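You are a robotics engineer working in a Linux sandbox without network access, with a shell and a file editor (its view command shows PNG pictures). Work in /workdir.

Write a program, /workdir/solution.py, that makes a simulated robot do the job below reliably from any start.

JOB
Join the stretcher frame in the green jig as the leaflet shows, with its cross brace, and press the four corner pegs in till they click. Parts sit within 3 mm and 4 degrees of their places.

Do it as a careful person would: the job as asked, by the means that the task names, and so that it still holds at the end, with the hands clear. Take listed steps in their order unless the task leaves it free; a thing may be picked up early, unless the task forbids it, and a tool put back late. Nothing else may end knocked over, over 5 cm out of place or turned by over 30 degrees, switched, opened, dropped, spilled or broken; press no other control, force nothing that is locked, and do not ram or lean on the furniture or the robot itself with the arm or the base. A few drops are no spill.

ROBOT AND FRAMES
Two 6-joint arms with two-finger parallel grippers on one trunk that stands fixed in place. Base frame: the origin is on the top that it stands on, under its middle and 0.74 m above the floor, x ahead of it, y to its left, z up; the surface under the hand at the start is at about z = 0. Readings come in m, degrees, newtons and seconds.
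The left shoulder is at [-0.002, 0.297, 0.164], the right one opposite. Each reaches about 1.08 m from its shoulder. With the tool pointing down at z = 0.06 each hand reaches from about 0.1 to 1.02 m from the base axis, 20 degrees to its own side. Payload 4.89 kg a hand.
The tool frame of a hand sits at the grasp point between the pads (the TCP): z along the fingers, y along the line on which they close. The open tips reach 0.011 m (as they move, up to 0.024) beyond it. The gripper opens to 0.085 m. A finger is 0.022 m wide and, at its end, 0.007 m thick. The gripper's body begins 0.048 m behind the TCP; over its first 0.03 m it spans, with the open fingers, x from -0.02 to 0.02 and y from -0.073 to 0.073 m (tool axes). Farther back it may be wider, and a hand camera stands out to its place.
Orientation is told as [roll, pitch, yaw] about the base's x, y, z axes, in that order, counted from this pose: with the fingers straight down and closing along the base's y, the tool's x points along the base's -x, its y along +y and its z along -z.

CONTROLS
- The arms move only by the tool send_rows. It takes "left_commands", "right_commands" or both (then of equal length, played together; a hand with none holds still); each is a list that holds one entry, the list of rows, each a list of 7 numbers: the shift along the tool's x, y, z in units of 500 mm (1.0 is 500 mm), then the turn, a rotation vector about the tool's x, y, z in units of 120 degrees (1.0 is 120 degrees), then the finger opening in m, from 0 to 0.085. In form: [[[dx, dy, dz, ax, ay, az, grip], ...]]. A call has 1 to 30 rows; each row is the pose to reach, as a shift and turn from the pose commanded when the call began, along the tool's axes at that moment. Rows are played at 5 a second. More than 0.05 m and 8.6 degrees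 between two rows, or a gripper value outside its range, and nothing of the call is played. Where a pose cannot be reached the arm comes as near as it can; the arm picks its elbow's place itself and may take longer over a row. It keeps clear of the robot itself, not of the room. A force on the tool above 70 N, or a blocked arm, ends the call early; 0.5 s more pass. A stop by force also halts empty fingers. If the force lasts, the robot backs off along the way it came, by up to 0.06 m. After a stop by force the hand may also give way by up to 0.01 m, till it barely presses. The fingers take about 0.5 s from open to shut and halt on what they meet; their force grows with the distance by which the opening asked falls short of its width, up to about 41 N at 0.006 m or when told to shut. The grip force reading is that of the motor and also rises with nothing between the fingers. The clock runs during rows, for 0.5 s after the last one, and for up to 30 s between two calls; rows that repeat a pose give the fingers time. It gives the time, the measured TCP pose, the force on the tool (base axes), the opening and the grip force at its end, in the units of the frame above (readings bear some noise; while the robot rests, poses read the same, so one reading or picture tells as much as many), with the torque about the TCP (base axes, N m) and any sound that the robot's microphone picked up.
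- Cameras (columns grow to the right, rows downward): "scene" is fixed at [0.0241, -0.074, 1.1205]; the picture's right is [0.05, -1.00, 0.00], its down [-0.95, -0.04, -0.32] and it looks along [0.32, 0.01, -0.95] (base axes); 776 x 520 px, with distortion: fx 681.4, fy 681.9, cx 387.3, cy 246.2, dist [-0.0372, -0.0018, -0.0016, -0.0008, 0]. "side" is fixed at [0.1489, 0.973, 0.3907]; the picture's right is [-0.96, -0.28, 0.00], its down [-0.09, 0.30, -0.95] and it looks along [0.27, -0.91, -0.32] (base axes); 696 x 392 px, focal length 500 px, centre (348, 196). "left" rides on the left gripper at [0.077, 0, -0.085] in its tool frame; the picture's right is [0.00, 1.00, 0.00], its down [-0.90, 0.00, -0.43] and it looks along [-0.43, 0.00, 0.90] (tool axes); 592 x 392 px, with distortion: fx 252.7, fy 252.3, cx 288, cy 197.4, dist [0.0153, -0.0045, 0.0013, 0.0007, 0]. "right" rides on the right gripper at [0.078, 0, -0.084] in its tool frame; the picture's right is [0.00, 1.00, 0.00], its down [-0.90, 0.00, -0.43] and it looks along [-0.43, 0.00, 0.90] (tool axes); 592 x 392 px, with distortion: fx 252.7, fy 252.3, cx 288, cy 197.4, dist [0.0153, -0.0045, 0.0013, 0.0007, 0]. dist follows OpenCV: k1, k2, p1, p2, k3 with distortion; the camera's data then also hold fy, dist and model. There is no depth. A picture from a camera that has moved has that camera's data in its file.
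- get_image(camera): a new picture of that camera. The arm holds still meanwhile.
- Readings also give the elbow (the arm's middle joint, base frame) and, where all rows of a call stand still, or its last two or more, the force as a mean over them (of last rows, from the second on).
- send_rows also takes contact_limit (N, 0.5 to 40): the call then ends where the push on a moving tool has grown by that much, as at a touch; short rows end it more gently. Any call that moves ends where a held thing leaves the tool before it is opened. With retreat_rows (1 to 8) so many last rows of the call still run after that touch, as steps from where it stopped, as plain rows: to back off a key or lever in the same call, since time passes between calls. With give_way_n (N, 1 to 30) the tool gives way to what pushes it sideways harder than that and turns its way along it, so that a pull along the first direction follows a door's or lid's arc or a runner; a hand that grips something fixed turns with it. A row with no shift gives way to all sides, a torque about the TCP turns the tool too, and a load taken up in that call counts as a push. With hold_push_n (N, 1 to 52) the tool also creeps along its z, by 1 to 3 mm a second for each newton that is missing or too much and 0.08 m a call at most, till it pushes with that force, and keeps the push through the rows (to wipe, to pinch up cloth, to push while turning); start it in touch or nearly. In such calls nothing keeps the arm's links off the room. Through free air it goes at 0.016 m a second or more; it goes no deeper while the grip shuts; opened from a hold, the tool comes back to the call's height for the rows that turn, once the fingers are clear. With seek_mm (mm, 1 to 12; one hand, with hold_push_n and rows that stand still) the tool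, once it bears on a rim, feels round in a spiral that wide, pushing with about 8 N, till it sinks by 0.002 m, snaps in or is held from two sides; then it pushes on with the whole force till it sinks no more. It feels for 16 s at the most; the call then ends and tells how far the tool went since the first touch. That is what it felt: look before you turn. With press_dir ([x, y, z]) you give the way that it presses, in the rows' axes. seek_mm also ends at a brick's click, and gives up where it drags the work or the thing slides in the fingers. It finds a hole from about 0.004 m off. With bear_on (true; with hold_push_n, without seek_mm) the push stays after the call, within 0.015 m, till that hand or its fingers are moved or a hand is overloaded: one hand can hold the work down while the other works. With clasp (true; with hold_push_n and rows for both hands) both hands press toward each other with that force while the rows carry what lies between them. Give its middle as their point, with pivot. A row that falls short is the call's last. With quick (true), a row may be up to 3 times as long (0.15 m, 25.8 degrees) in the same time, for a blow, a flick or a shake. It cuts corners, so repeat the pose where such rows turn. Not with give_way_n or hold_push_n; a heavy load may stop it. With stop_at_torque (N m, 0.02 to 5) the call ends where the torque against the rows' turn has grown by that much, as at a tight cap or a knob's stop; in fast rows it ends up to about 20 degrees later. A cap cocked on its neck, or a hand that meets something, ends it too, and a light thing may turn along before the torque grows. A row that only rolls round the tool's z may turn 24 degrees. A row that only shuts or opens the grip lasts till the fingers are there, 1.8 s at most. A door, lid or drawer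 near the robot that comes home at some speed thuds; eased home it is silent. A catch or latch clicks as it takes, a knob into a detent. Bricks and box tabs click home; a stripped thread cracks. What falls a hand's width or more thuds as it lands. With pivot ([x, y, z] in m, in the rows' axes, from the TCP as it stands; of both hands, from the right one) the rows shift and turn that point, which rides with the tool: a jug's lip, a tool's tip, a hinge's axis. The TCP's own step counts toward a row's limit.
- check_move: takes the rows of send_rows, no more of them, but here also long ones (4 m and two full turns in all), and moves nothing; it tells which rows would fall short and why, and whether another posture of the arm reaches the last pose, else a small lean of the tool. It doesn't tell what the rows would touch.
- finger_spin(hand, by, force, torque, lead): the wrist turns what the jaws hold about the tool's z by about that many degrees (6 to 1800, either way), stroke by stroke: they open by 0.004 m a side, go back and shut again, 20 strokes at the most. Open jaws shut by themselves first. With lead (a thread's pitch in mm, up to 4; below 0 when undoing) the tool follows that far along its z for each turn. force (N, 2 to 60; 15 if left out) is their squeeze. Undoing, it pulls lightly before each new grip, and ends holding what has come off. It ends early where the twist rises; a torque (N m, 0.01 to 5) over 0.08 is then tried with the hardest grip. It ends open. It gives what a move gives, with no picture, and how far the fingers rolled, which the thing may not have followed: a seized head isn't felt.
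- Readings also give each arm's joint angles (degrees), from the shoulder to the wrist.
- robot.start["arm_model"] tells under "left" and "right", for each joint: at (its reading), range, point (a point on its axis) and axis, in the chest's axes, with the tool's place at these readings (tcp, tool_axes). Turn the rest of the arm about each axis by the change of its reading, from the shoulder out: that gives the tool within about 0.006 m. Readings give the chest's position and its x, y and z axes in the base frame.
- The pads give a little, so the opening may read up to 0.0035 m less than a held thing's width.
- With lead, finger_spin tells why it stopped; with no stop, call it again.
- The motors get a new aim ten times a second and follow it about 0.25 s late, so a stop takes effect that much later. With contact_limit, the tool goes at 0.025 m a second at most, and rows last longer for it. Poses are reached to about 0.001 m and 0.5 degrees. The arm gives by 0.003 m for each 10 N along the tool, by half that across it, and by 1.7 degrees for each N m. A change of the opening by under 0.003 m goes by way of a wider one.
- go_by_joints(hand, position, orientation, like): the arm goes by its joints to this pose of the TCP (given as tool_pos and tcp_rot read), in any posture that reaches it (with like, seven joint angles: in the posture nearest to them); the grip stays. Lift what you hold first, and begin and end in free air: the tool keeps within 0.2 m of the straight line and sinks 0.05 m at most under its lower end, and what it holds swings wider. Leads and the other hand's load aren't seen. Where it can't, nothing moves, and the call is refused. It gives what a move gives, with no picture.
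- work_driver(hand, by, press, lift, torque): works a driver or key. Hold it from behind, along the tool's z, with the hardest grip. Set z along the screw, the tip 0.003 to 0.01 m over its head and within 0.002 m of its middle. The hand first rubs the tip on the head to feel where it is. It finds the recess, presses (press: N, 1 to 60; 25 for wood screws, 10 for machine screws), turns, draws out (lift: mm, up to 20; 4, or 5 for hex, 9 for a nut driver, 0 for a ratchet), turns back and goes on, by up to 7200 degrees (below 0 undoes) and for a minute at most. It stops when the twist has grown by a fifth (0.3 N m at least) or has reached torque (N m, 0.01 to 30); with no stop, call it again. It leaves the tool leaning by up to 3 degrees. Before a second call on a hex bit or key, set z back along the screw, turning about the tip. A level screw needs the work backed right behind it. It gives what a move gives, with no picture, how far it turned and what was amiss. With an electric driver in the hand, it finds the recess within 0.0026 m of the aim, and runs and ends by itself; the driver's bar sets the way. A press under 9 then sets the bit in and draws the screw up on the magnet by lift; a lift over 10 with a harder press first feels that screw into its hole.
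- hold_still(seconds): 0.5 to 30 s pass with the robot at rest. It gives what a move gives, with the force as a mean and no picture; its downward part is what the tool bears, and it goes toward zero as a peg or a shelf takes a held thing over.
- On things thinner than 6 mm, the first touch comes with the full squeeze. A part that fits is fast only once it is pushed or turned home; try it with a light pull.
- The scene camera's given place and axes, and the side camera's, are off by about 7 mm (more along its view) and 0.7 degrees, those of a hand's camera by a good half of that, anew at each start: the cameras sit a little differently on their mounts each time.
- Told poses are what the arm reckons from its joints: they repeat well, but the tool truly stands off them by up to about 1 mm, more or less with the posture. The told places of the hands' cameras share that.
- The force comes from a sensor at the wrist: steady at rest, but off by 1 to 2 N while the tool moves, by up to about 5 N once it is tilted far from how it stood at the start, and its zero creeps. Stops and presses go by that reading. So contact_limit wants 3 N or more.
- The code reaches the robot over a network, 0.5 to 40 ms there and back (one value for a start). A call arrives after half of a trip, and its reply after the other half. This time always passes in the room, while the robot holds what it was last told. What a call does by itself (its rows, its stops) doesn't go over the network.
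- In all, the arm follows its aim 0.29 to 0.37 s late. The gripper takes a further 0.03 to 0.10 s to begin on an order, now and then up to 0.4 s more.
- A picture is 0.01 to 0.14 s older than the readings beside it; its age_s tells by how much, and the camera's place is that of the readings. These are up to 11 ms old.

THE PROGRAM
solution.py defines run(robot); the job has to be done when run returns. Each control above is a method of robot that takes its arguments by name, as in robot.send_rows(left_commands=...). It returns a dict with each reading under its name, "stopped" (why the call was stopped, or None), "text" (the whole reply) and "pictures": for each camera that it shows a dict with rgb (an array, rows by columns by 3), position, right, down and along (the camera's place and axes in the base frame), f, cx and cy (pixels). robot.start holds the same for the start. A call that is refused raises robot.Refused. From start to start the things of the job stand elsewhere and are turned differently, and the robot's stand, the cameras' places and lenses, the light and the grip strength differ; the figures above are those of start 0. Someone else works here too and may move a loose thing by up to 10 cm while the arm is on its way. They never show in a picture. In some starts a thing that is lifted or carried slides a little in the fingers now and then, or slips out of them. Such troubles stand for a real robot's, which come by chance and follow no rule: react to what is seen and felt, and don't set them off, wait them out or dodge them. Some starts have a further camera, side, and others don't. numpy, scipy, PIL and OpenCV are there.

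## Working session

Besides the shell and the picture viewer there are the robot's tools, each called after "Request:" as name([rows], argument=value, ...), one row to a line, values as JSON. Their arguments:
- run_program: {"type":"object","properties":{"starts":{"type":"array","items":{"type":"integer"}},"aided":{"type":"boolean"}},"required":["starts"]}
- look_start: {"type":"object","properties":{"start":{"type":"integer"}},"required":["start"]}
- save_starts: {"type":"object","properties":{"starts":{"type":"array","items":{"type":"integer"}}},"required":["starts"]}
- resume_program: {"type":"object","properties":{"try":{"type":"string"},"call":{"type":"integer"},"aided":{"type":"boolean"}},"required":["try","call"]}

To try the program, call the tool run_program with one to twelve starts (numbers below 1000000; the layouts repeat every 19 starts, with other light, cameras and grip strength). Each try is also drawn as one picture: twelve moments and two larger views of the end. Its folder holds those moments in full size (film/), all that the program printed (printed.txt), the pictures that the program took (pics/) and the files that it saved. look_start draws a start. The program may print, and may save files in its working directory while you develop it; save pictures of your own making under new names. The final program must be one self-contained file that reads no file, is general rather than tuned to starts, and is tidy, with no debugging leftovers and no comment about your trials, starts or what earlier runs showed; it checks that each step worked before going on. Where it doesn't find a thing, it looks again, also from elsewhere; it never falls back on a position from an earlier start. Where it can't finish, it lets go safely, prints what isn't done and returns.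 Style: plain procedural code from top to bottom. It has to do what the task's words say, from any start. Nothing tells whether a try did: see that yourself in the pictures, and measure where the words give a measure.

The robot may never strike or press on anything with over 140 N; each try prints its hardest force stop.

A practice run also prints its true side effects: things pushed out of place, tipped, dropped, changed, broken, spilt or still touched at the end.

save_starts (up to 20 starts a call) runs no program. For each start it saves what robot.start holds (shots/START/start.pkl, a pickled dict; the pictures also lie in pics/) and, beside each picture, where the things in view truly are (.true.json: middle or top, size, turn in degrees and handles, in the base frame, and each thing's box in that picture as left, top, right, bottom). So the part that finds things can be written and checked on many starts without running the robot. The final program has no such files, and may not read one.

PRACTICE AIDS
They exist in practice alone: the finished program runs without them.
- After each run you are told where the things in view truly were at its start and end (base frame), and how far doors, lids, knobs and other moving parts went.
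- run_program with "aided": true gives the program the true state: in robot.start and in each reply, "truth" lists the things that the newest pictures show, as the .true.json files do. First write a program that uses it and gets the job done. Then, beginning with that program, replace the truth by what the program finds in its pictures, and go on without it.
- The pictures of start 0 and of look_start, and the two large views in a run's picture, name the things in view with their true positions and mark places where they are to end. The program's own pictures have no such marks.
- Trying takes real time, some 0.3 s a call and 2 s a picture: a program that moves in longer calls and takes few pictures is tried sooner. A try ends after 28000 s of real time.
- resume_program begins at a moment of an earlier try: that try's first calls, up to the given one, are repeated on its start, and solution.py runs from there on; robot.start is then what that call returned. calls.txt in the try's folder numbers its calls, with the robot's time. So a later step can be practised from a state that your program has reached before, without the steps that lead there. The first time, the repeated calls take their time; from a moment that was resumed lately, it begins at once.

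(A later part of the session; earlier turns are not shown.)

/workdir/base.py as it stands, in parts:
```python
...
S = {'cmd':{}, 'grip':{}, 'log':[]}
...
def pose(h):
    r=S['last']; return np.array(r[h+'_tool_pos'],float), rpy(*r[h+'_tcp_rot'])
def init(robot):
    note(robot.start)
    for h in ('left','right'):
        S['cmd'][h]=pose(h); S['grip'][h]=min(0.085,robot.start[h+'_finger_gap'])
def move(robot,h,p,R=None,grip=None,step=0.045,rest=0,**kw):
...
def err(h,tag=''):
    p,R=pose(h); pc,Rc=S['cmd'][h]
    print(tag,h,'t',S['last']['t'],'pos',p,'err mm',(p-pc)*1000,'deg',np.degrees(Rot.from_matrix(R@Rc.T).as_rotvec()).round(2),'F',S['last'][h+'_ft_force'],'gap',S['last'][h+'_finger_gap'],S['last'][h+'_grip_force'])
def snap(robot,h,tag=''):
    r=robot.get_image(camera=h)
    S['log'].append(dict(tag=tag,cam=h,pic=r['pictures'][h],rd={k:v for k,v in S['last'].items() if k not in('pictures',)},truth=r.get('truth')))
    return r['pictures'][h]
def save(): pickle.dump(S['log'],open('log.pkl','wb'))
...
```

View /workdir/runs/003_start18/film.png

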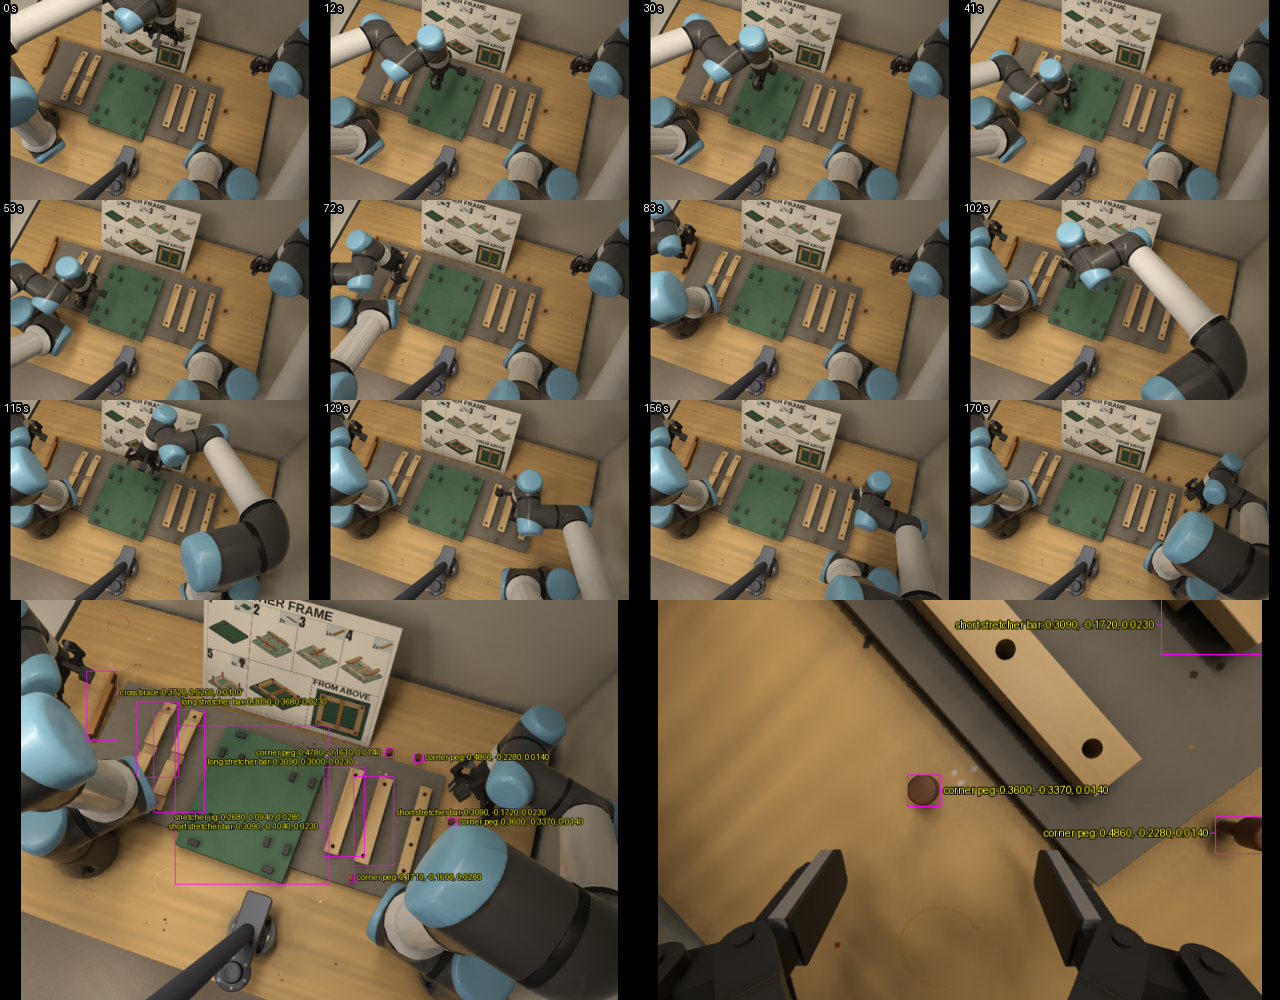

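```bash
cd /workdir; cp runs/003_start18/log.pkl tmp/log18.pkl; cat > dev.py <<'EOF'
import numpy as np, cv2, pickle
from scipy.spatial.transform import Rotation as Rot
np.set_printoptions(precision=4,suppress=True,linewidth=200)
R0 = np.diag([-1.0, 1.0, -1.0])
def rpy(r,p,y): return Rot.from_euler('xyz',[r,p,y],degrees=True).as_matrix() @ R0
def frame(p,R):
    T=np.eye(4); T[:3,:3]=R; T[:3,3]=p; return T
def camT(pic):
    R=np.column_stack([pic['right'],pic['down'],pic['along']]); u,_,v=np.linalg.svd(R)
    return frame(pic['position'],u@v)
def proj(pic,T,P):
    Q=(P-T[:3,3])@T[:3,:3]; z=np.maximum(Q[...,2],1e-4); x=Q[...,0]/z; y=Q[...,1]/z
    k1,k2,p1,p2,_=pic.get('dist',[0]*5); r=np.minimum(x*x+y*y,4); g=1+k1*r+k2*r*r
    return np.stack([pic['f']*(x*g+2*p1*x*y+p2*(r+2*x*x))+pic['cx'],pic.get('fy',pic['f'])*(y*g+p1*(r+2*y*y)+2*p2*x*y)+pic['cy']],-1)
def rect(pic,T,F,xr,yr,res):
    X,Y=np.meshgrid(np.arange(*xr,res),np.arange(*yr,res)); P=np.stack([X,Y,0*X],-1)@F[:3,:3].T+F[:3,3]
    uv=proj(pic,T,P).astype(np.float32)
    return cv2.remap(pic['rgb'][:,:,::-1].copy(),uv[...,0],uv[...,1],cv2.INTER_CUBIC)
EOF
python3 -c "
from dev import *
L=pickle.load(open('tmp/log18.pkl','rb'))
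print([(i,l['tag']) for i,l in enumerate(L)])
ims=[L[i]['pic']['rgb'][:,:,::-1] for i in (8,9,12,13,32,33)]
def z(im): return cv2.resize(im[30:270,100:500],None,fx=1.9,fy=1.9,interpolation=cv2.INTER_CUBIC)
ims=[z(i) for i in ims]
cv2.imwrite('tmp/a.png',np.vstack([np.hstack(ims[0:2]),np.hstack(ims[2:4]),np.hstack(ims[4:6])]))
"
```

```text
[(0, 'jig'), (1, 'jig'), (2, 'jig'), (3, 'jig'), (4, 'jig'), (5, 'jig'), (6, 'jig'), (7, 'jig'), (8, 'corner'), (9, 'corner'), (10, 'corner'), (11, 'corner'), (12, 'long'), (13, 'long'), (14, 'long'), (15, 'long'), (16, 'long'), (17, 'brace'), (18, 'brace'), (19, 'brace'), (20, 'brace'), (21, 'jig'), (22, 'jig'), (23, 'jig'), (24, 'jig'), (25, 'jig'), (26, 'jig'), (27, 'short'), (28, 'short'), (29, 'short'), (30, 'short'), (31, 'short'), (32, 'peg'), (33, 'peg'), (34, 'peg'), (35, 'peg')]
```

View /workdir/tmp/a.png

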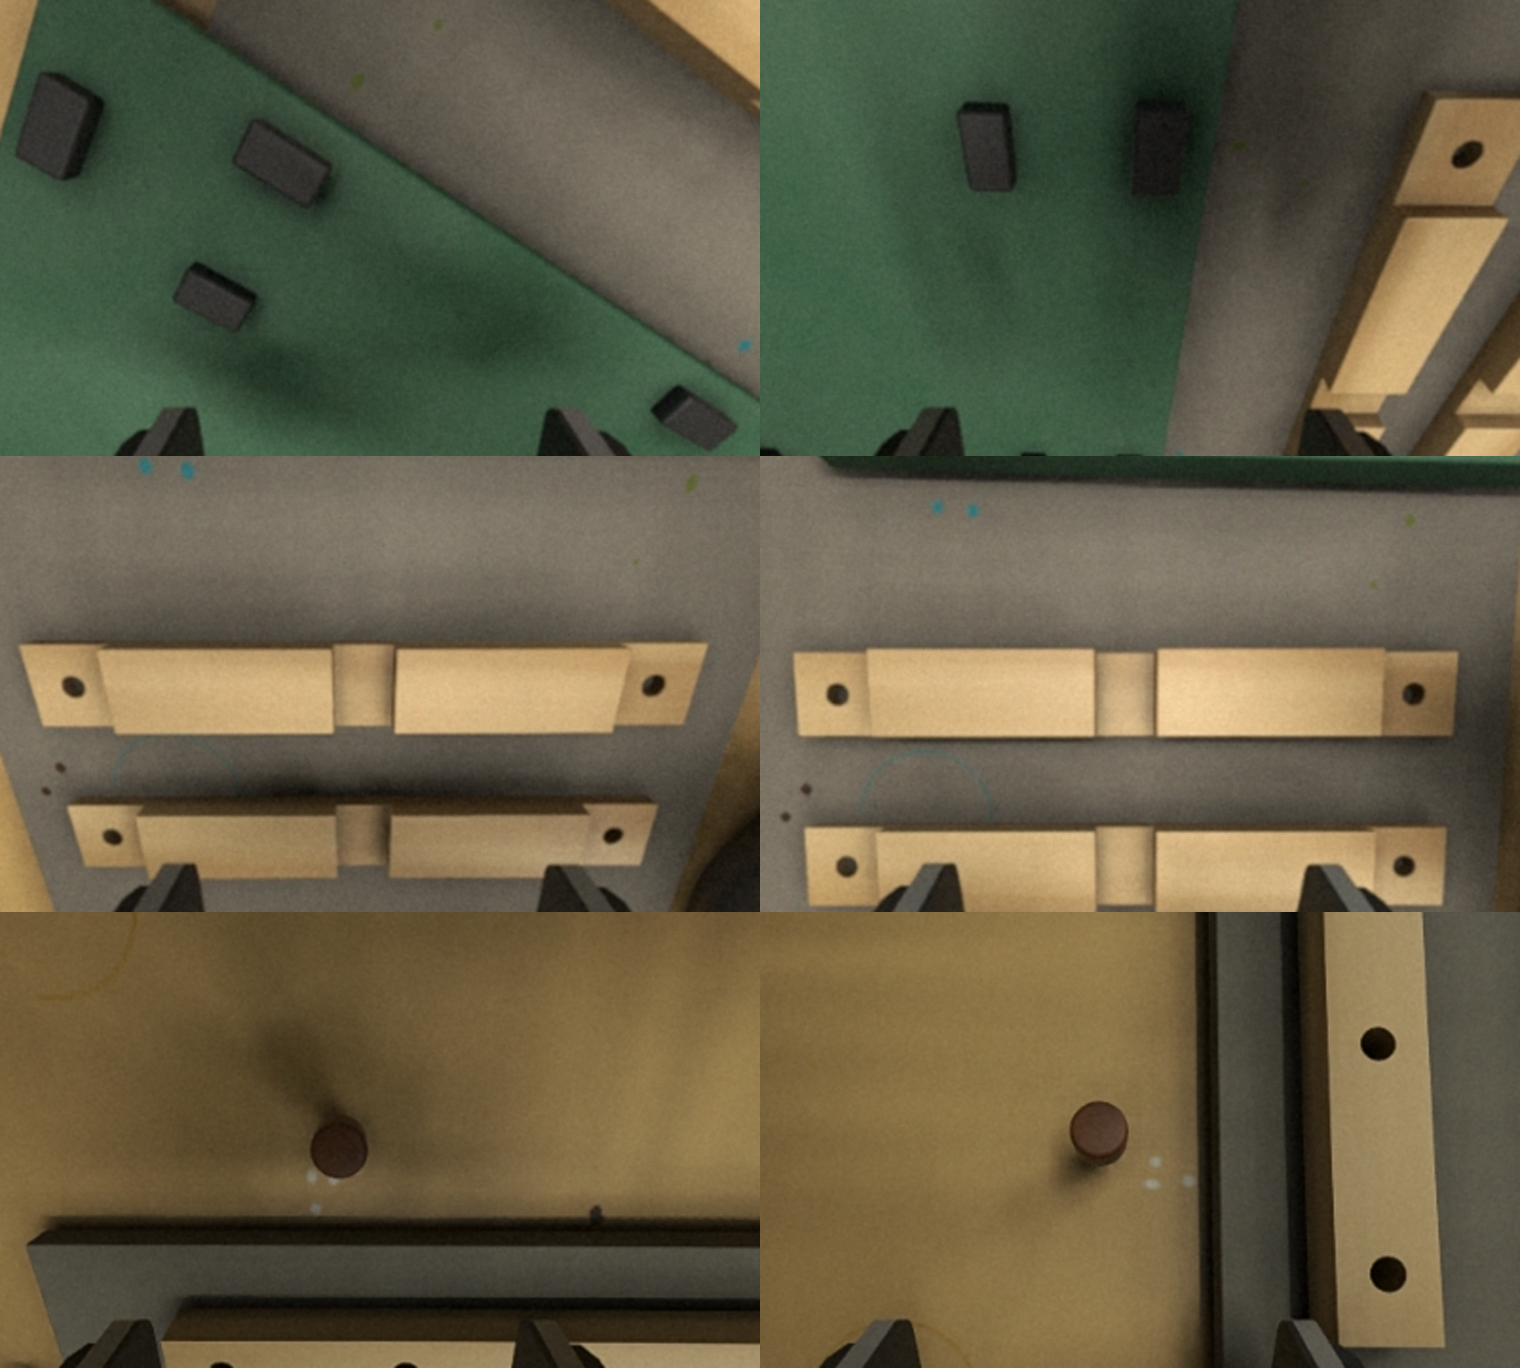

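```bash
cd /workdir; cat > geo.py <<'EOF'
from dev import *
from scipy.optimize import least_squares
from scipy.ndimage import map_coordinates
L=pickle.load(open('tmp/log18.pkl','rb'))
def seg(a,b,n):
    a=np.array(a,float);b=np.array(b,float); t=(np.arange(n)+0.5)/n*0.8+0.1
    return a+t[:,None]*(b-a), np.tile((b-a)/np.linalg.norm(b-a),(n,1))
def rectedges(x0,x1,y0,y1,z,nx,ny):
    return [seg((x0,y0,z),(x1,y0,z),nx),seg((x0,y1,z),(x1,y1,z),nx),seg((x0,y0,z),(x0,y1,z),ny),seg((x1,y0,z),(x1,y1,z),ny)]
def circ(c,r,n=12):
    a=np.arange(n)*2*np.pi/n
    return np.array(c)+r*np.c_[np.cos(a),np.sin(a),0*a], np.c_[-np.sin(a),np.cos(a),0*a]
def pack(E,B): return np.vstack([e[0] for e in E]),np.vstack([e[1] for e in E]),np.array(B,float).reshape(-1,2,3)
def jig(g):
    E=rectedges(-g['jl'],g['jl'],-g['jw'],g['jw'],0,20,20); B=[((-g['jl'],-g['jw'],-.014),(g['jl'],g['jw'],0))]
    for sx in(-1,1):
        for sy in(-1,1):
            for (x,y,a,b) in ((g['ax'],g['ay'],g['bl'],g['bw']),(g['ax'],g['iy'],g['bl'],g['bw']),(g['ex'],g['ey'],g['ew'],g['el'])):
                x*=sx;y*=sy
                E+=rectedges(x-a,x+a,y-b,y+b,g['bh'],3 if a>b else 2,2 if a>b else 3); B.append(((x-a,y-b,0),(x+a,y+b,g['bh'])))
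                E+=rectedges(x-a,x+a,y-b,y+b,0,3 if a>b else 2,2 if a>b else 3)
    return pack(E,B)
def longb(g):
    l,w,s,n,h,m=g['ll'],g['lw'],g['ls'],g['ln'],0.009,g['lm']
    E=rectedges(-s,-n,-w,w,h,8,3)+rectedges(n,s,-w,w,h,8,3)
    for k in(-1,1):
        E+=[seg((k*s,-w,m),(k*l,-w,m),3),seg((k*s,w,m),(k*l,w,m),3),seg((k*l,-w,m),(k*l,w,m),3),circ((k*g['lh'],0,m),g['lr']),seg((-n,k*w,g['lm2']),(n,k*w,g['lm2']),2)]
    return pack(E,[((-l,-w,-h),(l,w,m)),((-s,-w,-h),(-n,w,h)),((n,-w,-h),(s,w,h))])
def shortb(g):
    l,w,h=g['sl'],g['sw'],0.009
    return pack(rectedges(-l,l,-w,w,h,16,4)+[circ((k*g['sh'],0,h),g['sr']) for k in(-1,1)],[((-l,-w,0),(l,w,h))])
def hidden(P,c,B):
    d=c-P; d[np.abs(d)<1e-9]=1e-9
    t0=(B[None,:,0]+2e-4-P[:,None])/d[:,None]; t1=(B[None,:,1]-2e-4-P[:,None])/d[:,None]
    a=np.minimum(t0,t1).max(-1); b=np.maximum(t0,t1).min(-1)
    return ((a<b)&(b>0)&(a<1)).any(1)
def se3(v): return frame(v[:3],Rot.from_rotvec(v[3:]).as_matrix())
g0=dict(jl=.15,jw=.125,ax=.08,ay=.1075,iy=.0635,bl=.011,bw=.006,ex=.133,ey=.0855,ew=.006,el=.011,bh=.012,ll=.127,lw=.016,ls=.094,ln=.012,lm=0,lm2=0,lh=.111,lr=.004,sl=.1015,sw=.016,sh=.0855,sr=.004)
keys=list(g0)
objs=[(jig,frame([.268,.094,.028],Rot.from_euler('z',-2,degrees=True).as_matrix()),list(range(12))+list(range(21,27))),
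 (longb,frame([.309,.3,.023],np.eye(3)),range(12,17)),(longb,frame([.309,.368,.023],np.eye(3)),range(12,17)),
 (shortb,frame([.309,-.172,.023],np.eye(3)),range(27,32)),(shortb,frame([.309,-.104,.023],np.eye(3)),range(27,32))]
import sys
MODE=sys.argv[1]
def base(l):
    T=camT(l['pic'])
    if MODE=='tool':
        h=l['cam']; Tt=frame(l['rd'][h+'_tool_pos'],rpy(*l['rd'][h+'_tcp_rot']))
        l0=[x for x in L if x['cam']==h][0]; T0=frame(l0['rd'][h+'_tool_pos'],rpy(*l0['rd'][h+'_tcp_rot']))
        return Tt@np.linalg.inv(T0)@camT(l0['pic'])
    return T
BT=[base(l) for l in L]
IM=[cv2.GaussianBlur(l['pic']['rgb'].astype(np.float32),(0,0),0.7) for l in L]
nv=len(L)
def unpack(x):
    he={'left':se3(x[:6]),'right':se3(x[6:12])}; g=dict(zip(keys,np.array(list(g0.values()))+x[12:12+len(keys)]))
    o=12+len(keys); To=[]
    for k,ob in enumerate(objs):
        v=x[o+4*k:o+4*k+4]; To.append(ob[1]@se3([v[0],v[1],v[2],0,0,v[3]]))
    o+=4*len(objs)
    Tc=[BT[i]@he[L[i]['cam']]@se3(x[o+6*i:o+6*i+6]) for i in range(nv)]
    return g,To,Tc
n0=12+len(keys)+4*len(objs); x=np.zeros(n0+6*nv)
for it,rng in enumerate((12,8,6,4,3,2,2,2)):
    g,To,Tc=unpack(x); obs=[]
    for k,(fn,_,vs) in enumerate(objs):
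        P,D,B=fn(g)
        for i in vs:
            pic=L[i]['pic']; T=np.linalg.inv(To[k])@Tc[i]
            uv=proj(pic,T,P); t=proj(pic,T,P+D*1e-3)-uv; t/=np.linalg.norm(t,axis=1)[:,None]+1e-9; n=np.c_[-t[:,1],t[:,0]]
            ok=~hidden(P,T[:3,3],B)&(uv[:,0]>8)&(uv[:,0]<584)&(uv[:,1]>8)&(uv[:,1]<384)&((uv[:,1]<228)|((uv[:,1]<340)&(abs(uv[:,0]-288)<75)))&(((P-T[:3,3])@T[:3,2])>0.03)
            s=np.arange(-rng-.5,rng+.51,0.25)
            q=uv[:,None,None]+s[None,:,None,None]*n[:,None,None]+np.array([-.7,0,.7])[None,None,:,None]*t[:,None,None]
            pr=np.stack([map_coordinates(IM[i][...,c],[q[...,1],q[...,0]],order=1,mode='nearest').mean(-1) for c in range(3)],-1)
            gr=np.linalg.norm(pr[:,4:]-pr[:,:-4],axis=-1); ss=s[2:-2]
            j=(gr*np.exp(-.5*(ss/rng)**2)).argmax(1); ar=np.arange(len(P))
            w=np.clip(gr-0.7*gr[ar,j][:,None],0,None)*(abs(ss[None]-ss[j][:,None])<1.6); off=(w*ss).sum(1)/(w.sum(1)+1e-9)
            ok&=(gr[ar,j]>5)&(j>0)&(j<len(ss)-1)
            obs.append((k,i,np.where(ok)[0],(uv+off[:,None]*n)[ok],n[ok]))
    def res(x):
        g,To,Tc=unpack(x); M=[o[0](g)[0] for o in objs]; r=[]
        for k,i,ix,uv,n in obs:
            r.append(((proj(L[i]['pic'],np.linalg.inv(To[k])@Tc[i],M[k][ix])-uv)*n).sum(1))
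        pv=x[n0:].reshape(-1,6)/np.array([5e-4]*3+[2e-3]*3)*(1 if it>3 else 10)
        pg=x[12:12+len(keys)]/(0.003 if it>0 else 0.0001)
        return np.concatenate(r),np.concatenate([pv.ravel(),pg,x[:12]/0.02])
    for _ in range(3):
        r,p=res(x); J=np.array([(np.concatenate(res(x+1e-6*e))-np.concatenate([r,p]))/1e-6 for e in np.eye(len(x))]).T if _==0 else J
        w=np.concatenate([1/np.sqrt(1+(r/(rng/6))**2),np.ones(len(p))])
        x=x-np.linalg.lstsq(J*w[:,None],np.concatenate([r,p])*w,rcond=None)[0]
    print(it,len(r),np.median(abs(r)).round(3))
g,To,Tc=unpack(x)
print({k:round(float(v)*1000,2) for k,v in g.items()}); print(x[:6]*1000,x[6:12]*1000)
for T in To: print(T[:3,3],np.degrees(np.arctan2(T[1,0],T[0,0])))
pv=x[n0:].reshape(-1,6)*1000; print(pv[list(range(17))+list(range(21,32))].std(0))
pickle.dump((g,To,Tc),open('tmp/geo.pkl','wb'))
ims=[]
for k,i in((0,0),(0,8),(1,12),(3,27)):
    im=cv2.resize(L[i]['pic']['rgb'][:260,:,::-1],None,fx=2.5,fy=2.5,interpolation=cv2.INTER_CUBIC)[:,350:1150].copy()
    P,D,B=objs[k][0](g); T=np.linalg.inv(To[k])@Tc[i]
    for u in proj(L[i]['pic'],T,P[~hidden(P,T[:3,3],B)]): cv2.circle(im,(int((u[0]+.5)*2.5-350),int((u[1]+.5)*2.5)),1,(0,0,255),-1)
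    ims.append(im)
cv2.imwrite('tmp/a.png',np.vstack([np.hstack(ims[:2]),np.hstack(ims[2:])]))
EOF
python3 geo.py tool | tail -9; time python3 geo.py cam
```

```text
7 4373 0.19
{'jl': 149.26, 'jw': 124.6, 'ax': 79.11, 'ay': 108.84, 'iy': 62.86, 'bl': 11.02, 'bw': 6.38, 'ex': 134.31, 'ey': 85.52, 'ew': 6.59, 'el': 11.89, 'bh': 7.69, 'll': 127.18, 'lw': 15.98, 'ls': 94.45, 'ln': 11.71, 'lm': 0.06, 'lm2': -0.02, 'lh': 111.25, 'lr': 4.15, 'sl': 101.55, 'sw': 15.92, 'sh': 85.7, 'sr': 4.48}
[-3.5984 -1.8838 -1.5198 -0.2457  1.8089 -1.3662] [ 5.3198 -0.1374  2.8313  1.9505  1.6318 -1.2308]
[0.2681 0.0941 0.0341] -1.7878552800137992
[0.3091 0.3003 0.0226] -0.05263192245733251
[0.3092 0.3684 0.0227] -0.046778278392278605
[ 0.3087 -0.1722  0.0228] -0.07113494960016145
[ 0.3088 -0.1041  0.0228] -0.08541269653870648
[0.1201 0.0954 0.1603 0.4451 0.5167 0.3578]
0 4299 1.048
1 4401 0.342
2 4408 0.313
3 4401 0.28
4 4397 0.213
5 4372 0.198
6 4372 0.194
7 4369 0.194
{'jl': 149.35, 'jw': 124.7, 'ax': 79.16, 'ay': 108.96, 'iy': 62.91, 'bl': 11.04, 'bw': 6.39, 'ex': 134.41, 'ey': 85.57, 'ew': 6.59, 'el': 11.91, 'bh': 7.68, 'll': 127.17, 'lw': 15.98, 'ls': 94.45, 'ln': 11.73, 'lm': 0.07, 'lm2': -0.02, 'lh': 111.24, 'lr': 4.15, 'sl': 102.19, 'sw': 16.02, 'sh': 86.25, 'sr': 4.51}
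[-3.6066 -1.4079 -1.8985 -0.7429  1.4626 -2.0972] [ 5.4182  0.6291  2.6126  2.0243  1.1321 -2.0273]
[0.2687 0.0941 0.0343] -1.781969448368962
[0.3096 0.3003 0.023 ] -0.06002477915248553
[0.3097 0.3684 0.023 ] -0.03381952436820983
[ 0.3096 -0.1724  0.0221] -0.06308548716228073
[ 0.3097 -0.1038  0.022 ] -0.050661191033101675
[0.1197 0.1133 0.1613 0.5738 0.6055 0.3565]
real	0m14.968s
user	0m15.367s
sys	0m0.227s
```

View /workdir/tmp/a.png

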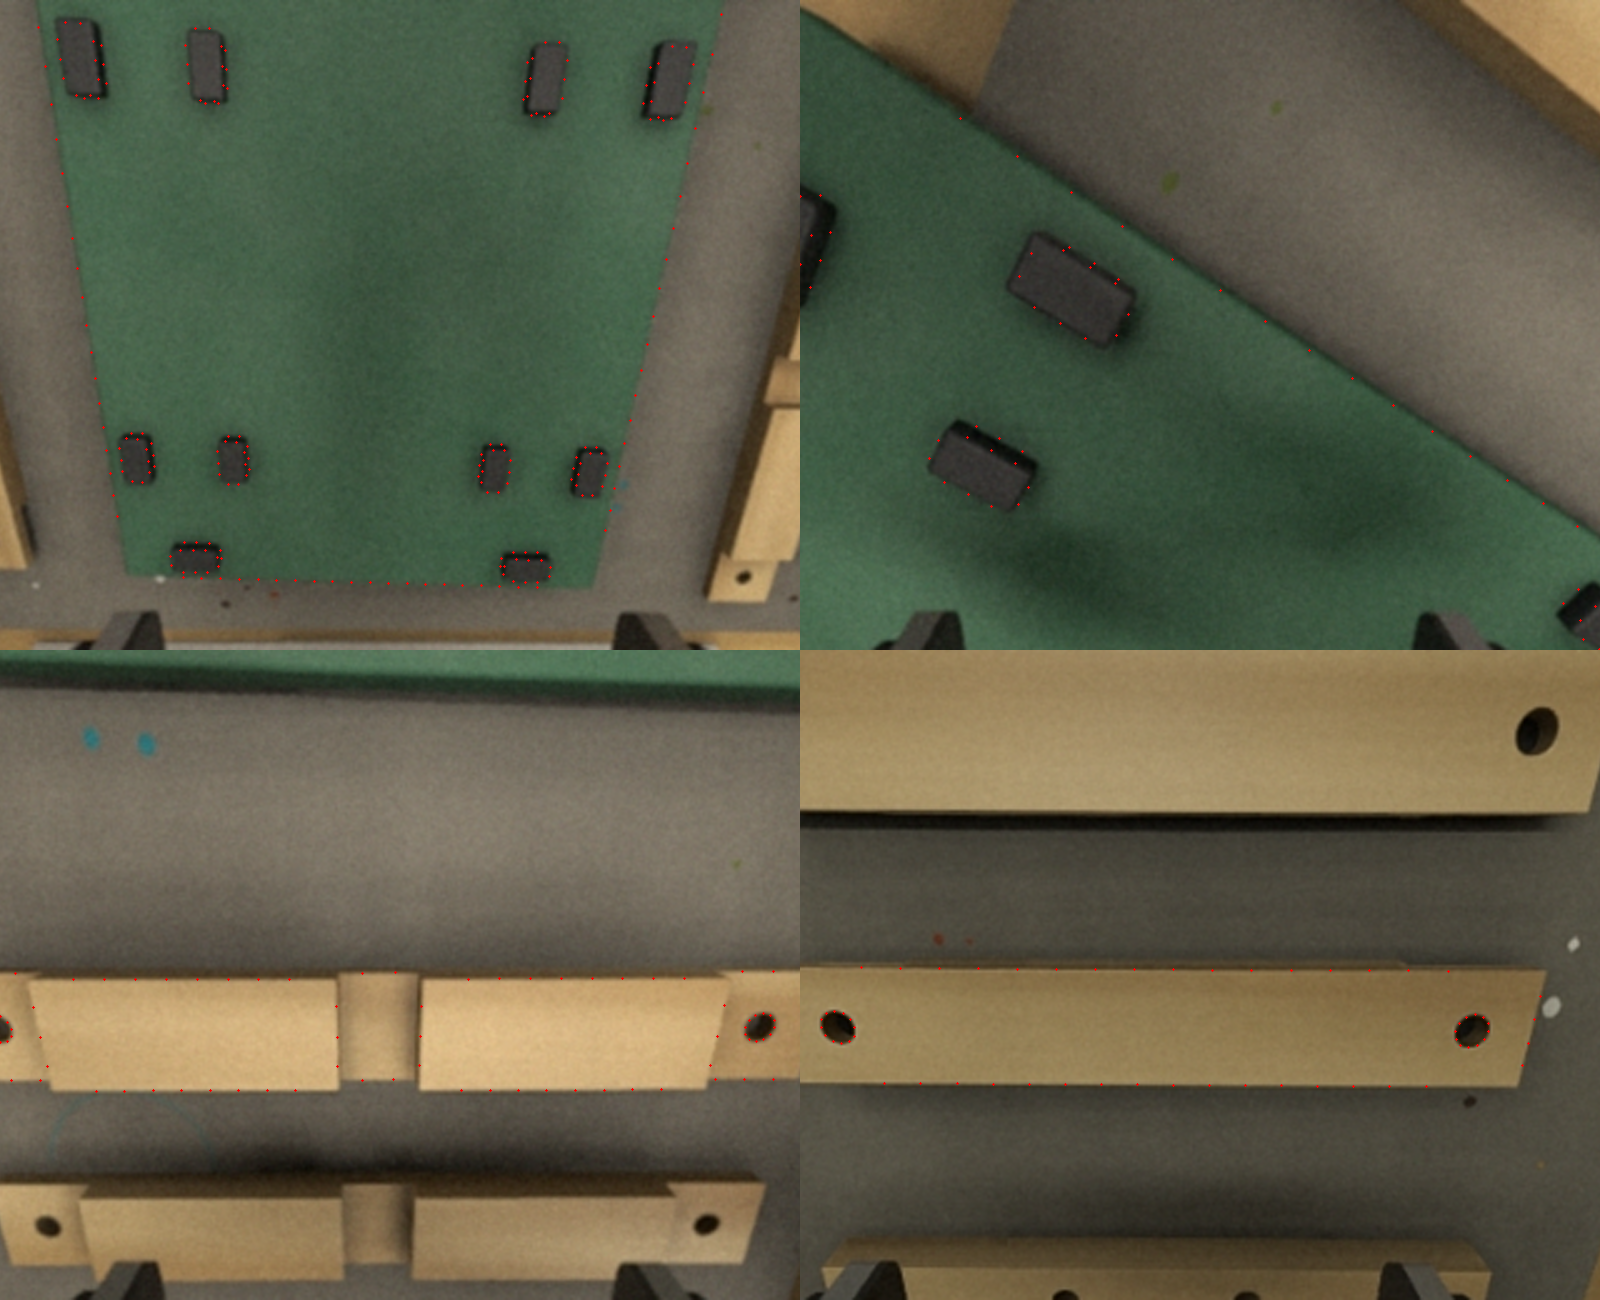

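```bash
cd /workdir; cat base.py > solution.py; cat >> solution.py <<'EOF'
def run(robot):
    init(robot)
    J=np.array([0.2681,0.0941,0]); jy=-1.79; RJ=Rot.from_euler('z',jy,degrees=True).as_matrix()
    def extra(rep): print('    ',{k:v for k,v in rep.items() if not k.startswith(('left','right','chest','text','truth','pictures','t')) and v},[l for l in rep['text'].split('\n') if not l.startswith(('left','right','chest','t:'))])
    def go(h,p,R=None,g=None,**k):
        move(robot,h,p,R,g,rest=2,**k)
        m,Rm=pose(h); pc,Rc=S['cmd'][h]
        return m
    def bar(h,c,yaw,top,tc,tyaw,off):
        R=rpy(0,0,yaw); p=np.array([*c,top+0.008])-R[:,0]*-off
        go(h,p+[0,0,0.08],R,0.055); go(h,p); err(h,'at')
        move(robot,h,None,None,0.0); err(h,'shut'); snap(robot,h,'grip')
        dp=pose(h)[0]-p
        go(h,p+[0,0,0.07]); err(h,'lift'); snap(robot,h,'held')
        R=rpy(0,0,tyaw+jy); p=J+RJ@[*tc,0]+[0,0,0.052+0.008]+R[:,0]*off
        go(h,p+[0,0,0.06],R); go(h,p+[0,0,0.014]); err(h,'above'); snap(robot,h,'above')
        rep=move(robot,h,p-[0,0,0.003],contact_limit=5); err(h,'down'); extra(rep)
        move(robot,h,None,None,0.045); go(h,p+[0,0,0.08]); snap(robot,h,'placed')
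    go('left',[0.35,0.2,0.25])
    bar('left',(0.3091,0.3003),0,0.032,(0,-0.0855),0,0.035)
    bar('left',(0.3092,0.3684),0,0.032,(0,0.0855),0,0.035)
    go('left',[0.3,0.42,0.25])
    bar('right',(0.3088,-0.1041),0,0.032,(0.111,0),90,0.01)
    bar('right',(0.3087,-0.1722),0,0.032,(-0.111,0),90,0.01)
    h='right'
    for pg,z,tc in (((0.360,-0.337),0.0,(0.111,-0.0855)),((0.171,-0.16),0.014,(-0.111,-0.0855))):
        R=rpy(0,0,0); p=np.array([*pg,z+0.027+0.015])
        go(h,p+[0,0,0.1],R,0.04); go(h,p); snap(robot,h,'pegat'); move(robot,h,None,None,0.0); err(h,'shut')
        go(h,p+[0,0,0.08]); snap(robot,h,'pegheld'); err(h,'lift')
        p=J+RJ@[*tc,0]+[0,0,0.052+0.027+0.015]
        go(h,p+[0,0,0.03]); go(h,p+[0,0,0.003]); snap(robot,h,'pegabove'); err(h,'above')
        for k in range(1,13):
            rep=move(robot,h,p-[0,0,0.002*k],step=0.002,rest=2); err(h,'d%d'%k); extra(rep)
            if abs(rep[h+'_ft_force'][2])>45: break
        snap(robot,h,'pegin'); robot.get_image(camera='side')
        move(robot,h,None,None,0.04); go(h,p+[0,0,0.06]); snap(robot,h,'pegdone')
    save()
EOF
```

```text
(no output)
```

Request:
run_program(starts=[18], aided=true)

```text
start 18: the program ran to its end; ended at 133 s after 106 calls; force stops 0; side effects: none; picture: runs/004_start18/film.png
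truly, at the start (base frame, m): stretcher jig middle [0.268, 0.094, 0.028], turned -2.0 degrees; long stretcher bar middle [0.309, 0.3, 0.023], turned 0.0 degrees; short stretcher bar middle [0.309, -0.104, 0.023], turned 0.0 degrees; long stretcher bar middle [0.309, 0.368, 0.023], turned 0.0 degrees; short stretcher bar middle [0.309, -0.172, 0.023], turned 0.0 degrees; cross brace middle [0.372, 0.526, 0.011], turned 4.0 degrees; corner peg middle [0.36, -0.337, 0.014], turned -19.0 degrees; corner peg middle [0.486, -0.228, 0.014], turned 79.0 degrees; corner peg middle [0.171, -0.16, 0.028], turned 34.0 degrees; corner peg middle [0.478, -0.161, 0.014], turned -30.0 degrees; stretcher leaflet middle [0.577, 0.098, 0.133], turned -90.0 degrees; stretcher work board middle [0.309, 0.098, 0.016], turned -90.0 degrees
truly, at the end (base frame, m): stretcher jig middle [0.268, 0.094, 0.028], turned -2.0 degrees; long stretcher bar middle [0.266, 0.009, 0.043], turned -2.0 degrees; short stretcher bar middle [0.378, 0.092, 0.043], turned 89.0 degrees; long stretcher bar middle [0.314, 0.438, 0.023], turned -19.0 degrees; short stretcher bar middle [0.157, 0.105, 0.043], turned 88.0 degrees; cross brace middle [0.372, 0.526, 0.011], turned 4.0 degrees; corner peg middle [0.377, 0.006, 0.05], turned -17.0 degrees; corner peg middle [0.486, -0.228, 0.014], turned 79.0 degrees; corner peg middle [0.171, -0.16, 0.028], turned 34.0 degrees; corner peg middle [0.478, -0.161, 0.014], turned -30.0 degrees; stretcher work board middle [0.309, 0.098, 0.016], turned -90.0 degrees; stretcher leaflet middle [0.577, 0.098, 0.133], turned -90.0 degrees
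ar: 3']
d4 right t 117.9 pos [0.1545 0.0117 0.0865] err mm [ 0.0165 -0.409   0.5   ] deg [0. 0. 0.] F [-0.1, 0.8, -0.1] gap 0.0 22.6
     {'hardest press of base, trunk or arm so far': '65 N', 'stops so far': 3} ['hardest press of base, trunk or arm so far: 65 N', 'stops so far: 3']
d5 right t 119.2 pos [0.1545 0.0119 0.0844] err mm [ 0.0165 -0.209   0.4   ] deg [0. 0. 0.] F [0.3, -0.2, -0.3] gap 0.0 22.7
     {'hardest press of base, trunk or arm so far': '65 N', 'stops so far': 3} ['hardest press of base, trunk or arm so far: 65 N', 'stops so far: 3']
d6 right t 120.7 pos [0.1545 0.0117 0.0823] err mm [ 0.0165 -0.409   0.3   ] deg [0. 0. 0.] F [0.1, -0.2, 0.5] gap 0.0 22.9
     {'hardest press of base, trunk or arm so far': '65 N', 'stops so far': 3} ['hardest press of base, trunk or arm so far: 65 N', 'stops so far: 3']
d7 right t 122.2 pos [0.1545 0.0118 0.0803] err mm [ 0.0165 -0.309   0.3   ] deg [0. 0. 0.] F [0.0, 0.2, 0.1] gap 0.0 23.1
     {'hardest press of base, trunk or arm so far': '65 N', 'stops so far': 3} ['hardest press of base, trunk or arm so far: 65 N', 'stops so far: 3']
d8 right t 123.7 pos [0.1546 0.0118 0.0784] err mm [ 0.1165 -0.309   0.4   ] deg [0. 0. 0.] F [-0.1, 0.1, 0.2] gap 0.0 23.0
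     {'hardest press of base, trunk or arm so far': '65 N', 'stops so far': 3} ['hardest press of base, trunk or arm so far: 65 N', 'stops so far: 3']
d9 right t 125.2 pos [0.1544 0.0118 0.0765] err mm [-0.0835 -0.309   0.5   ] deg [0. 0. 0.] F [-0.3, 0.1, 0.0] gap 0.0 23.5
     {'hardest press of base, trunk or arm so far': '65 N', 'stops so far': 3} ['hardest press of base, trunk or arm so far: 65 N', 'stops so far: 3']
d10 right t 126.7 pos [0.1546 0.0116 0.0755] err mm [ 0.1165 -0.509   1.5   ] deg [0.  0.  0.1] F [-1.0, -0.8, 3.3] gap 0.0 22.0
     {'hardest press of base, trunk or arm so far': '65 N', 'stops so far': 3} ['hardest press of base, trunk or arm so far: 65 N', 'stops so far: 3']
d11 right t 128.0 pos [0.1546 0.0116 0.0755] err mm [ 0.1165 -0.509   3.5   ] deg [0.  0.  0.1] F [-1.5, -1.9, 8.3] gap 0.0 22.4
     {'hardest press of base, trunk or arm so far': '65 N', 'stops so far': 3} ['hardest press of base, trunk or arm so far: 65 N', 'stops so far: 3']
d12 right t 129.5 pos [0.1547 0.0117 0.0755] err mm [ 0.2165 -0.409   5.5   ] deg [0.  0.  0.1] F [-1.8, -3.3, 13.9] gap 0.0 22.0
     {'hardest press of base, trunk or arm so far': '65 N', 'stops so far': 3} ['hardest press of base, trunk or arm so far: 65 N', 'stops so far: 3']
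```

```bash
cd /workdir; cp runs/004_start18/log.pkl tmp/log18b.pkl; grep -v "^     {'hardest[^\[]*\['hardest[^,]*, 'stops so far: .'\]$" runs/004_start18/printed.txt | grep -v '^     {} \[\]' | cut -c1-260 | head -60;  python3 -c "
from dev import *
L=pickle.load(open('tmp/log18b.pkl','rb'))
print([(i,l['tag']) for i,l in enumerate(L)])
ims=[L[i]['pic']['rgb'][:,:,::-1] for i in (1,2,3,4,9,10,11,16,17,18,19,20)]
ims=[cv2.resize(i,None,fx=0.85,fy=0.85,interpolation=cv2.INTER_AREA) for i in ims]
cv2.imwrite('tmp/a.png',np.vstack([np.hstack(ims[3*k:3*k+3]) for k in range(4)]))
"
```

```text
at left t 6.0 pos [0.2737 0.2999 0.0406] err mm [-0.4 -0.4  0.6] deg [ 0.  -0.1  0. ] F [0.5, 0.3, 0.9] gap 0.0551 0.0
shut left t 7.8 pos [0.2737 0.2999 0.0406] err mm [-0.4 -0.4  0.6] deg [ 0.  -0.1  0. ] F [0.6, -0.1, 2.5] gap 0.032 31.6
lift left t 9.3 pos [0.2733 0.2999 0.1103] err mm [-0.8 -0.4  0.3] deg [ 0. -0.  0.] F [-0.1, -0.5, -0.2] gap 0.032 31.9
above left t 13.3 pos [0.2303 0.0089 0.074 ] err mm [-0.1464 -0.835   0.    ] deg [ 0.1  -0.1   0.19] F [0.1, 0.1, 0.2] gap 0.032 31.3
STOP stopped in row 1 (left hand): the force on the tool changed by as much as was asked; the commanded pose now lies on the row's line, as far along as the tool got
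down left t 14.9 pos [0.2303 0.0092 0.0604] err mm [0. 0. 0.] deg [0. 0. 0.] F [0.2, 1.2, 2.1] gap 0.032 32.0
     {'stopped': "stopped in row 1 (left hand): the force on the tool changed by as much as was asked; the commanded pose now lies on the row's line, as far along as the tool got", 'stopped in row 1 (left hand)': "the force on the tool changed by as much as wa
at left t 21.6 pos [0.2751 0.3681 0.0632] err mm [ 0.9 -0.3 23.2] deg [-0.2  0.  -0.3] F [0.5, 0.4, 0.8] gap 0.0551 0.2
shut left t 22.9 pos [0.275  0.368  0.0631] err mm [ 0.8 -0.4 23.1] deg [-0.2 -0.1 -0.3] F [0.5, 0.4, 0.8] gap 0.0 22.7
lift left t 24.4 pos [0.2753 0.3678 0.1331] err mm [ 1.1 -0.6 23.1] deg [-0.2 -0.1 -0.3] F [-0.1, 0.8, 0.3] gap 0.0 22.6
above left t 28.1 pos [0.2359 0.1808 0.0975] err mm [ 0.1122  0.1485 23.5   ] deg [-0.1   0.   -0.21] F [-0.1, 0.1, 0.1] gap 0.0 22.9
down left t 29.5 pos [0.2358 0.1807 0.0804] err mm [ 0.0122  0.0485 23.4   ] deg [-0.1   0.   -0.21] F [-0.4, -0.1, 0.1] gap 0.0 22.4
at right t 39.2 pos [ 0.2977 -0.1039  0.0401] err mm [-1.1  0.2  0.1] deg [0. 0. 0.] F [0.3, 0.4, -0.2] gap 0.0551 0.1
shut right t 41.0 pos [ 0.2977 -0.1039  0.0402] err mm [-1.1  0.2  0.2] deg [0.  0.1 0. ] F [0.3, 0.8, -0.1] gap 0.032 31.6
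lift right t 42.5 pos [ 0.2981 -0.1039  0.1097] err mm [-0.7  0.2 -0.3] deg [-0.1  0.1  0. ] F [-0.3, -0.3, -0.5] gap 0.032 31.8
above right t 47.6 pos [0.378  0.081  0.0742] err mm [-0.7335  0.3624  0.2   ] deg [-0.2   0.01 -0.11] F [0.1, -0.1, -0.1] gap 0.032 31.6
STOP stopped in row 1 (right hand): the force on the tool changed by as much as was asked; the commanded pose now lies on the row's line, as far along as the tool got
down right t 49.2 pos [0.3783 0.081  0.06  ] err mm [0. 0. 0.] deg [0. 0. 0.] F [-0.5, 0.4, 0.6] gap 0.032 32.1
     {'stopped': "stopped in row 1 (right hand): the force on the tool changed by as much as was asked; the commanded pose now lies on the row's line, as far along as the tool got", 'stopped in row 1 (right hand)': "the force on the tool changed by as much as 
at right t 56.9 pos [ 0.2986 -0.1727  0.0395] err mm [-0.1 -0.5 -0.5] deg [ 0.3  0.2 -0.1] F [-0.1, 0.4, 0.3] gap 0.0551 0.1
shut right t 58.0 pos [ 0.2986 -0.1727  0.0396] err mm [-0.1 -0.5 -0.4] deg [ 0.3  0.2 -0.1] F [-0.3, -0.2, 0.5] gap 0.032 31.7
lift right t 59.5 pos [ 0.2985 -0.1728  0.1092] err mm [-0.2 -0.6 -0.8] deg [ 0.3  0.2 -0.1] F [0.0, 0.6, -1.1] gap 0.032 32.1
above right t 64.5 pos [0.1566 0.0873 0.0744] err mm [-0.2418 -0.2721  0.4   ] deg [0.31 0.19 0.19] F [-0.4, 0.2, -0.8] gap 0.032 31.9
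STOP stopped in row 1 (right hand): the force on the tool changed by as much as was asked; the commanded pose now lies on the row's line, as far along as the tool got
down right t 66.2 pos [0.1569 0.0872 0.0595] err mm [0. 0. 0.] deg [0. 0. 0.] F [-0.4, 0.5, 0.9] gap 0.032 31.9
     {'stopped': "stopped in row 1 (right hand): the force on the tool changed by as much as was asked; the commanded pose now lies on the row's line, as far along as the tool got", 'stopped in row 1 (right hand)': "the force on the tool changed by as much as 
shut right t 75.3 pos [ 0.3583 -0.338   0.0431] err mm [-1.7 -1.   1.1] deg [ 0.2 -0.3 -0.3] F [0.4, 0.1, 0.5] gap 0.0158 31.6
lift right t 76.8 pos [ 0.3584 -0.3378  0.1224] err mm [-1.6 -0.8  0.4] deg [-0.  -0.2 -0.3] F [-0.6, 0.5, -0.6] gap 0.0158 31.9
above right t 80.9 pos [0.3758 0.0048 0.0975] err mm [-0.5751 -0.3745  0.5   ] deg [-0.  -0.3 -0.3] F [0.0, 0.1, 0.5] gap 0.0158 32.2
d1 right t 82.6 pos [0.3755 0.005  0.0935] err mm [-0.8751 -0.1745  1.5   ] deg [-0.  -0.3 -0.3] F [-0.5, 0.4, 2.8] gap 0.0158 31.9
d2 right t 84.1 pos [0.3756 0.005  0.0932] err mm [-0.7751 -0.1745  3.2   ] deg [ 0.2 -0.2 -0.2] F [-2.2, 1.6, 6.7] gap 0.0158 31.8
d3 right t 85.6 pos [0.3758 0.0045 0.0892] err mm [-0.5751 -0.6745  1.2   ] deg [-0.  -0.2 -0.3] F [-0.8, 0.6, 3.2] gap 0.0158 32.5
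d4 right t 87.1 pos [0.3759 0.0046 0.0869] err mm [-0.4751 -0.5745  0.9   ] deg [-0.  -0.2 -0.3] F [-1.0, 0.5, 3.9] gap 0.0158 31.5
d5 right t 88.5 pos [0.3757 0.0046 0.0856] err mm [-0.6751 -0.5745  1.6   ] deg [-0.  -0.3 -0.3] F [-0.4, 0.7, 3.6] gap 0.0158 31.7
d6 right t 90.0 pos [0.376  0.0048 0.0848] err mm [-0.3751 -0.3745  2.8   ] deg [-0.  -0.3 -0.3] F [-1.1, 0.3, 6.2] gap 0.0158 31.7
d7 right t 91.5 pos [0.3758 0.0047 0.0837] err mm [-0.5751 -0.4745  3.7   ] deg [-0.  -0.3 -0.3] F [-1.5, -0.4, 8.4] gap 0.0158 32.1
d8 right t 93.0 pos [0.3758 0.0049 0.083 ] err mm [-0.5751 -0.2745  5.    ] deg [-0.1 -0.3 -0.3] F [-2.0, -0.6, 10.9] gap 0.0158 31.6
d9 right t 94.5 pos [0.3758 0.0049 0.0802] err mm [-0.5751 -0.2745  4.2   ] deg [-0.  -0.3 -0.3] F [-2.4, -1.2, 8.9] gap 0.0158 32.0
     {'heard': 'snap'} ['heard: snap']
d10 right t 96.0 pos [0.3758 0.0048 0.0793] err mm [-0.5751 -0.3745  5.3   ] deg [-0.1 -0.3 -0.3] F [-2.4, -1.4, 11.5] gap 0.0158 31.6
d11 right t 97.3 pos [0.3758 0.0051 0.0791] err mm [-0.5751 -0.0745  7.1   ] deg [-0.  -0.4 -0.3] F [-4.1, -1.5, 14.5] gap 0.0158 32.1
d12 right t 98.8 pos [0.3762 0.0053 0.0769] err mm [-0.1751  0.1255  6.9   ] deg [-0.  -0.4 -0.3] F [-3.3, -2.6, 16.1] gap 0.0158 31.8
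STOP stopped in row 7 (right hand): the arm was blocked (forearm on something outside); the commanded pose is now the measured one
STOP stopped in row 3 (right hand): the arm was blocked (forearm on something outside); the commanded pose is now the measured one
shut right t 107.5 pos [ 0.2145 -0.1059  0.1237] err mm [0.  0.2 0. ] deg [0. 0. 0.] F [0.3, 0.4, 0.0] gap 0.0 23.2
STOP stopped in row 2 (right hand): the arm was blocked (forearm on something outside); the commanded pose is now the measured one
lift right t 108.4 pos [ 0.209  -0.1129  0.123 ] err mm [0. 0. 0.] deg [0. 0. 0.] F [0.2, 0.6, -0.3] gap 0.0 23.1
above right t 111.6 pos [0.1544 0.0118 0.0975] err mm [-0.0835 -0.309   0.5   ] deg [0. 0. 0.] F [-0.2, -0.1, -0.1] gap 0.0 23.1
d1 right t 113.3 pos [0.1542 0.0116 0.0927] err mm [-0.2835 -0.509   0.7   ] deg [0. 0. 0.] F [-0.1, -0.1, -0.1] gap 0.0 23.4
     {'hardest press of base, trunk or arm so far': '65 N', 'stops so far': 3} ['hardest press of base, trunk or arm so far: 65 N', 'stops so far: 3']
d2 right t 114.8 pos [0.1543 0.0116 0.0906] err mm [-0.1835 -0.509   0.6   ] deg [0. 0. 0.] F [-0.6, 0.6, 0.0] gap 0.0 22.7
     {'hardest press of base, trunk or arm so far': '65 N', 'stops so far': 3} ['hardest press of base, trunk or arm so far: 65 N', 'stops so far: 3']
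d3 right t 116.4 pos [0.1545 0.0118 0.0884] err mm [ 0.0165 -0.309   0.4   ] deg [0. 0. 0.] F [-0.7, 0.7, 0.1] gap 0.0 23.0
     {'hardest press of base, trunk or arm so far': '65 N', 'stops so far': 3} ['hardest press of base, trunk or arm so far: 65 N', 'stops so far: 3']
d4 right t 117.9 pos [0.1545 0.0117 0.0865] err mm [ 0.0165 -0.409   0.5   ] deg [0. 0. 0.] F [-0.1, 0.8, -0.1] gap 0.0 22.6
     {'hardest press of base, trunk or arm so far': '65 N', 'stops so far': 3} ['hardest press of base, trunk or arm so far: 65 N', 'stops so far: 3']
d5 right t 119.2 pos [0.1545 0.0119 0.0844] err mm [ 0.0165 -0.209   0.4   ] deg [0. 0. 0.] F [0.3, -0.2, -0.3] gap 0.0 22.7
     {'hardest press of base, trunk or arm so far': '65 N', 'stops so far': 3} ['hardest press of base, trunk or arm so far: 65 N', 'stops so far: 3']
d6 right t 120.7 pos [0.1545 0.0117 0.0823] err mm [ 0.0165 -0.409   0.3   ] deg [0. 0. 0.] F [0.1, -0.2, 0.5] gap 0.0 22.9
     {'hardest press of base, trunk or arm so far': '65 N', 'stops so far': 3} ['hardest press of base, trunk or arm so far: 65 N', 'stops so far: 3']
[(0, 'grip'), (1, 'held'), (2, 'above'), (3, 'placed'), (4, 'grip'), (5, 'held'), (6, 'above'), (7, 'placed'), (8, 'grip'), (9, 'held'), (10, 'above'), (11, 'placed'), (12, 'grip'), (13, 'held'), (14, 'above'), (15, 'placed'), (16, 'pegat'), (17, 'pegheld'), (18, 'pegabove'), (19, 'pegin'), (20, 'pegdone'), (21, 'pegat'), (22, 'pegheld'), (23, 'pegabove'), (24, 'pegin'), (25, 'pegdone')]
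```

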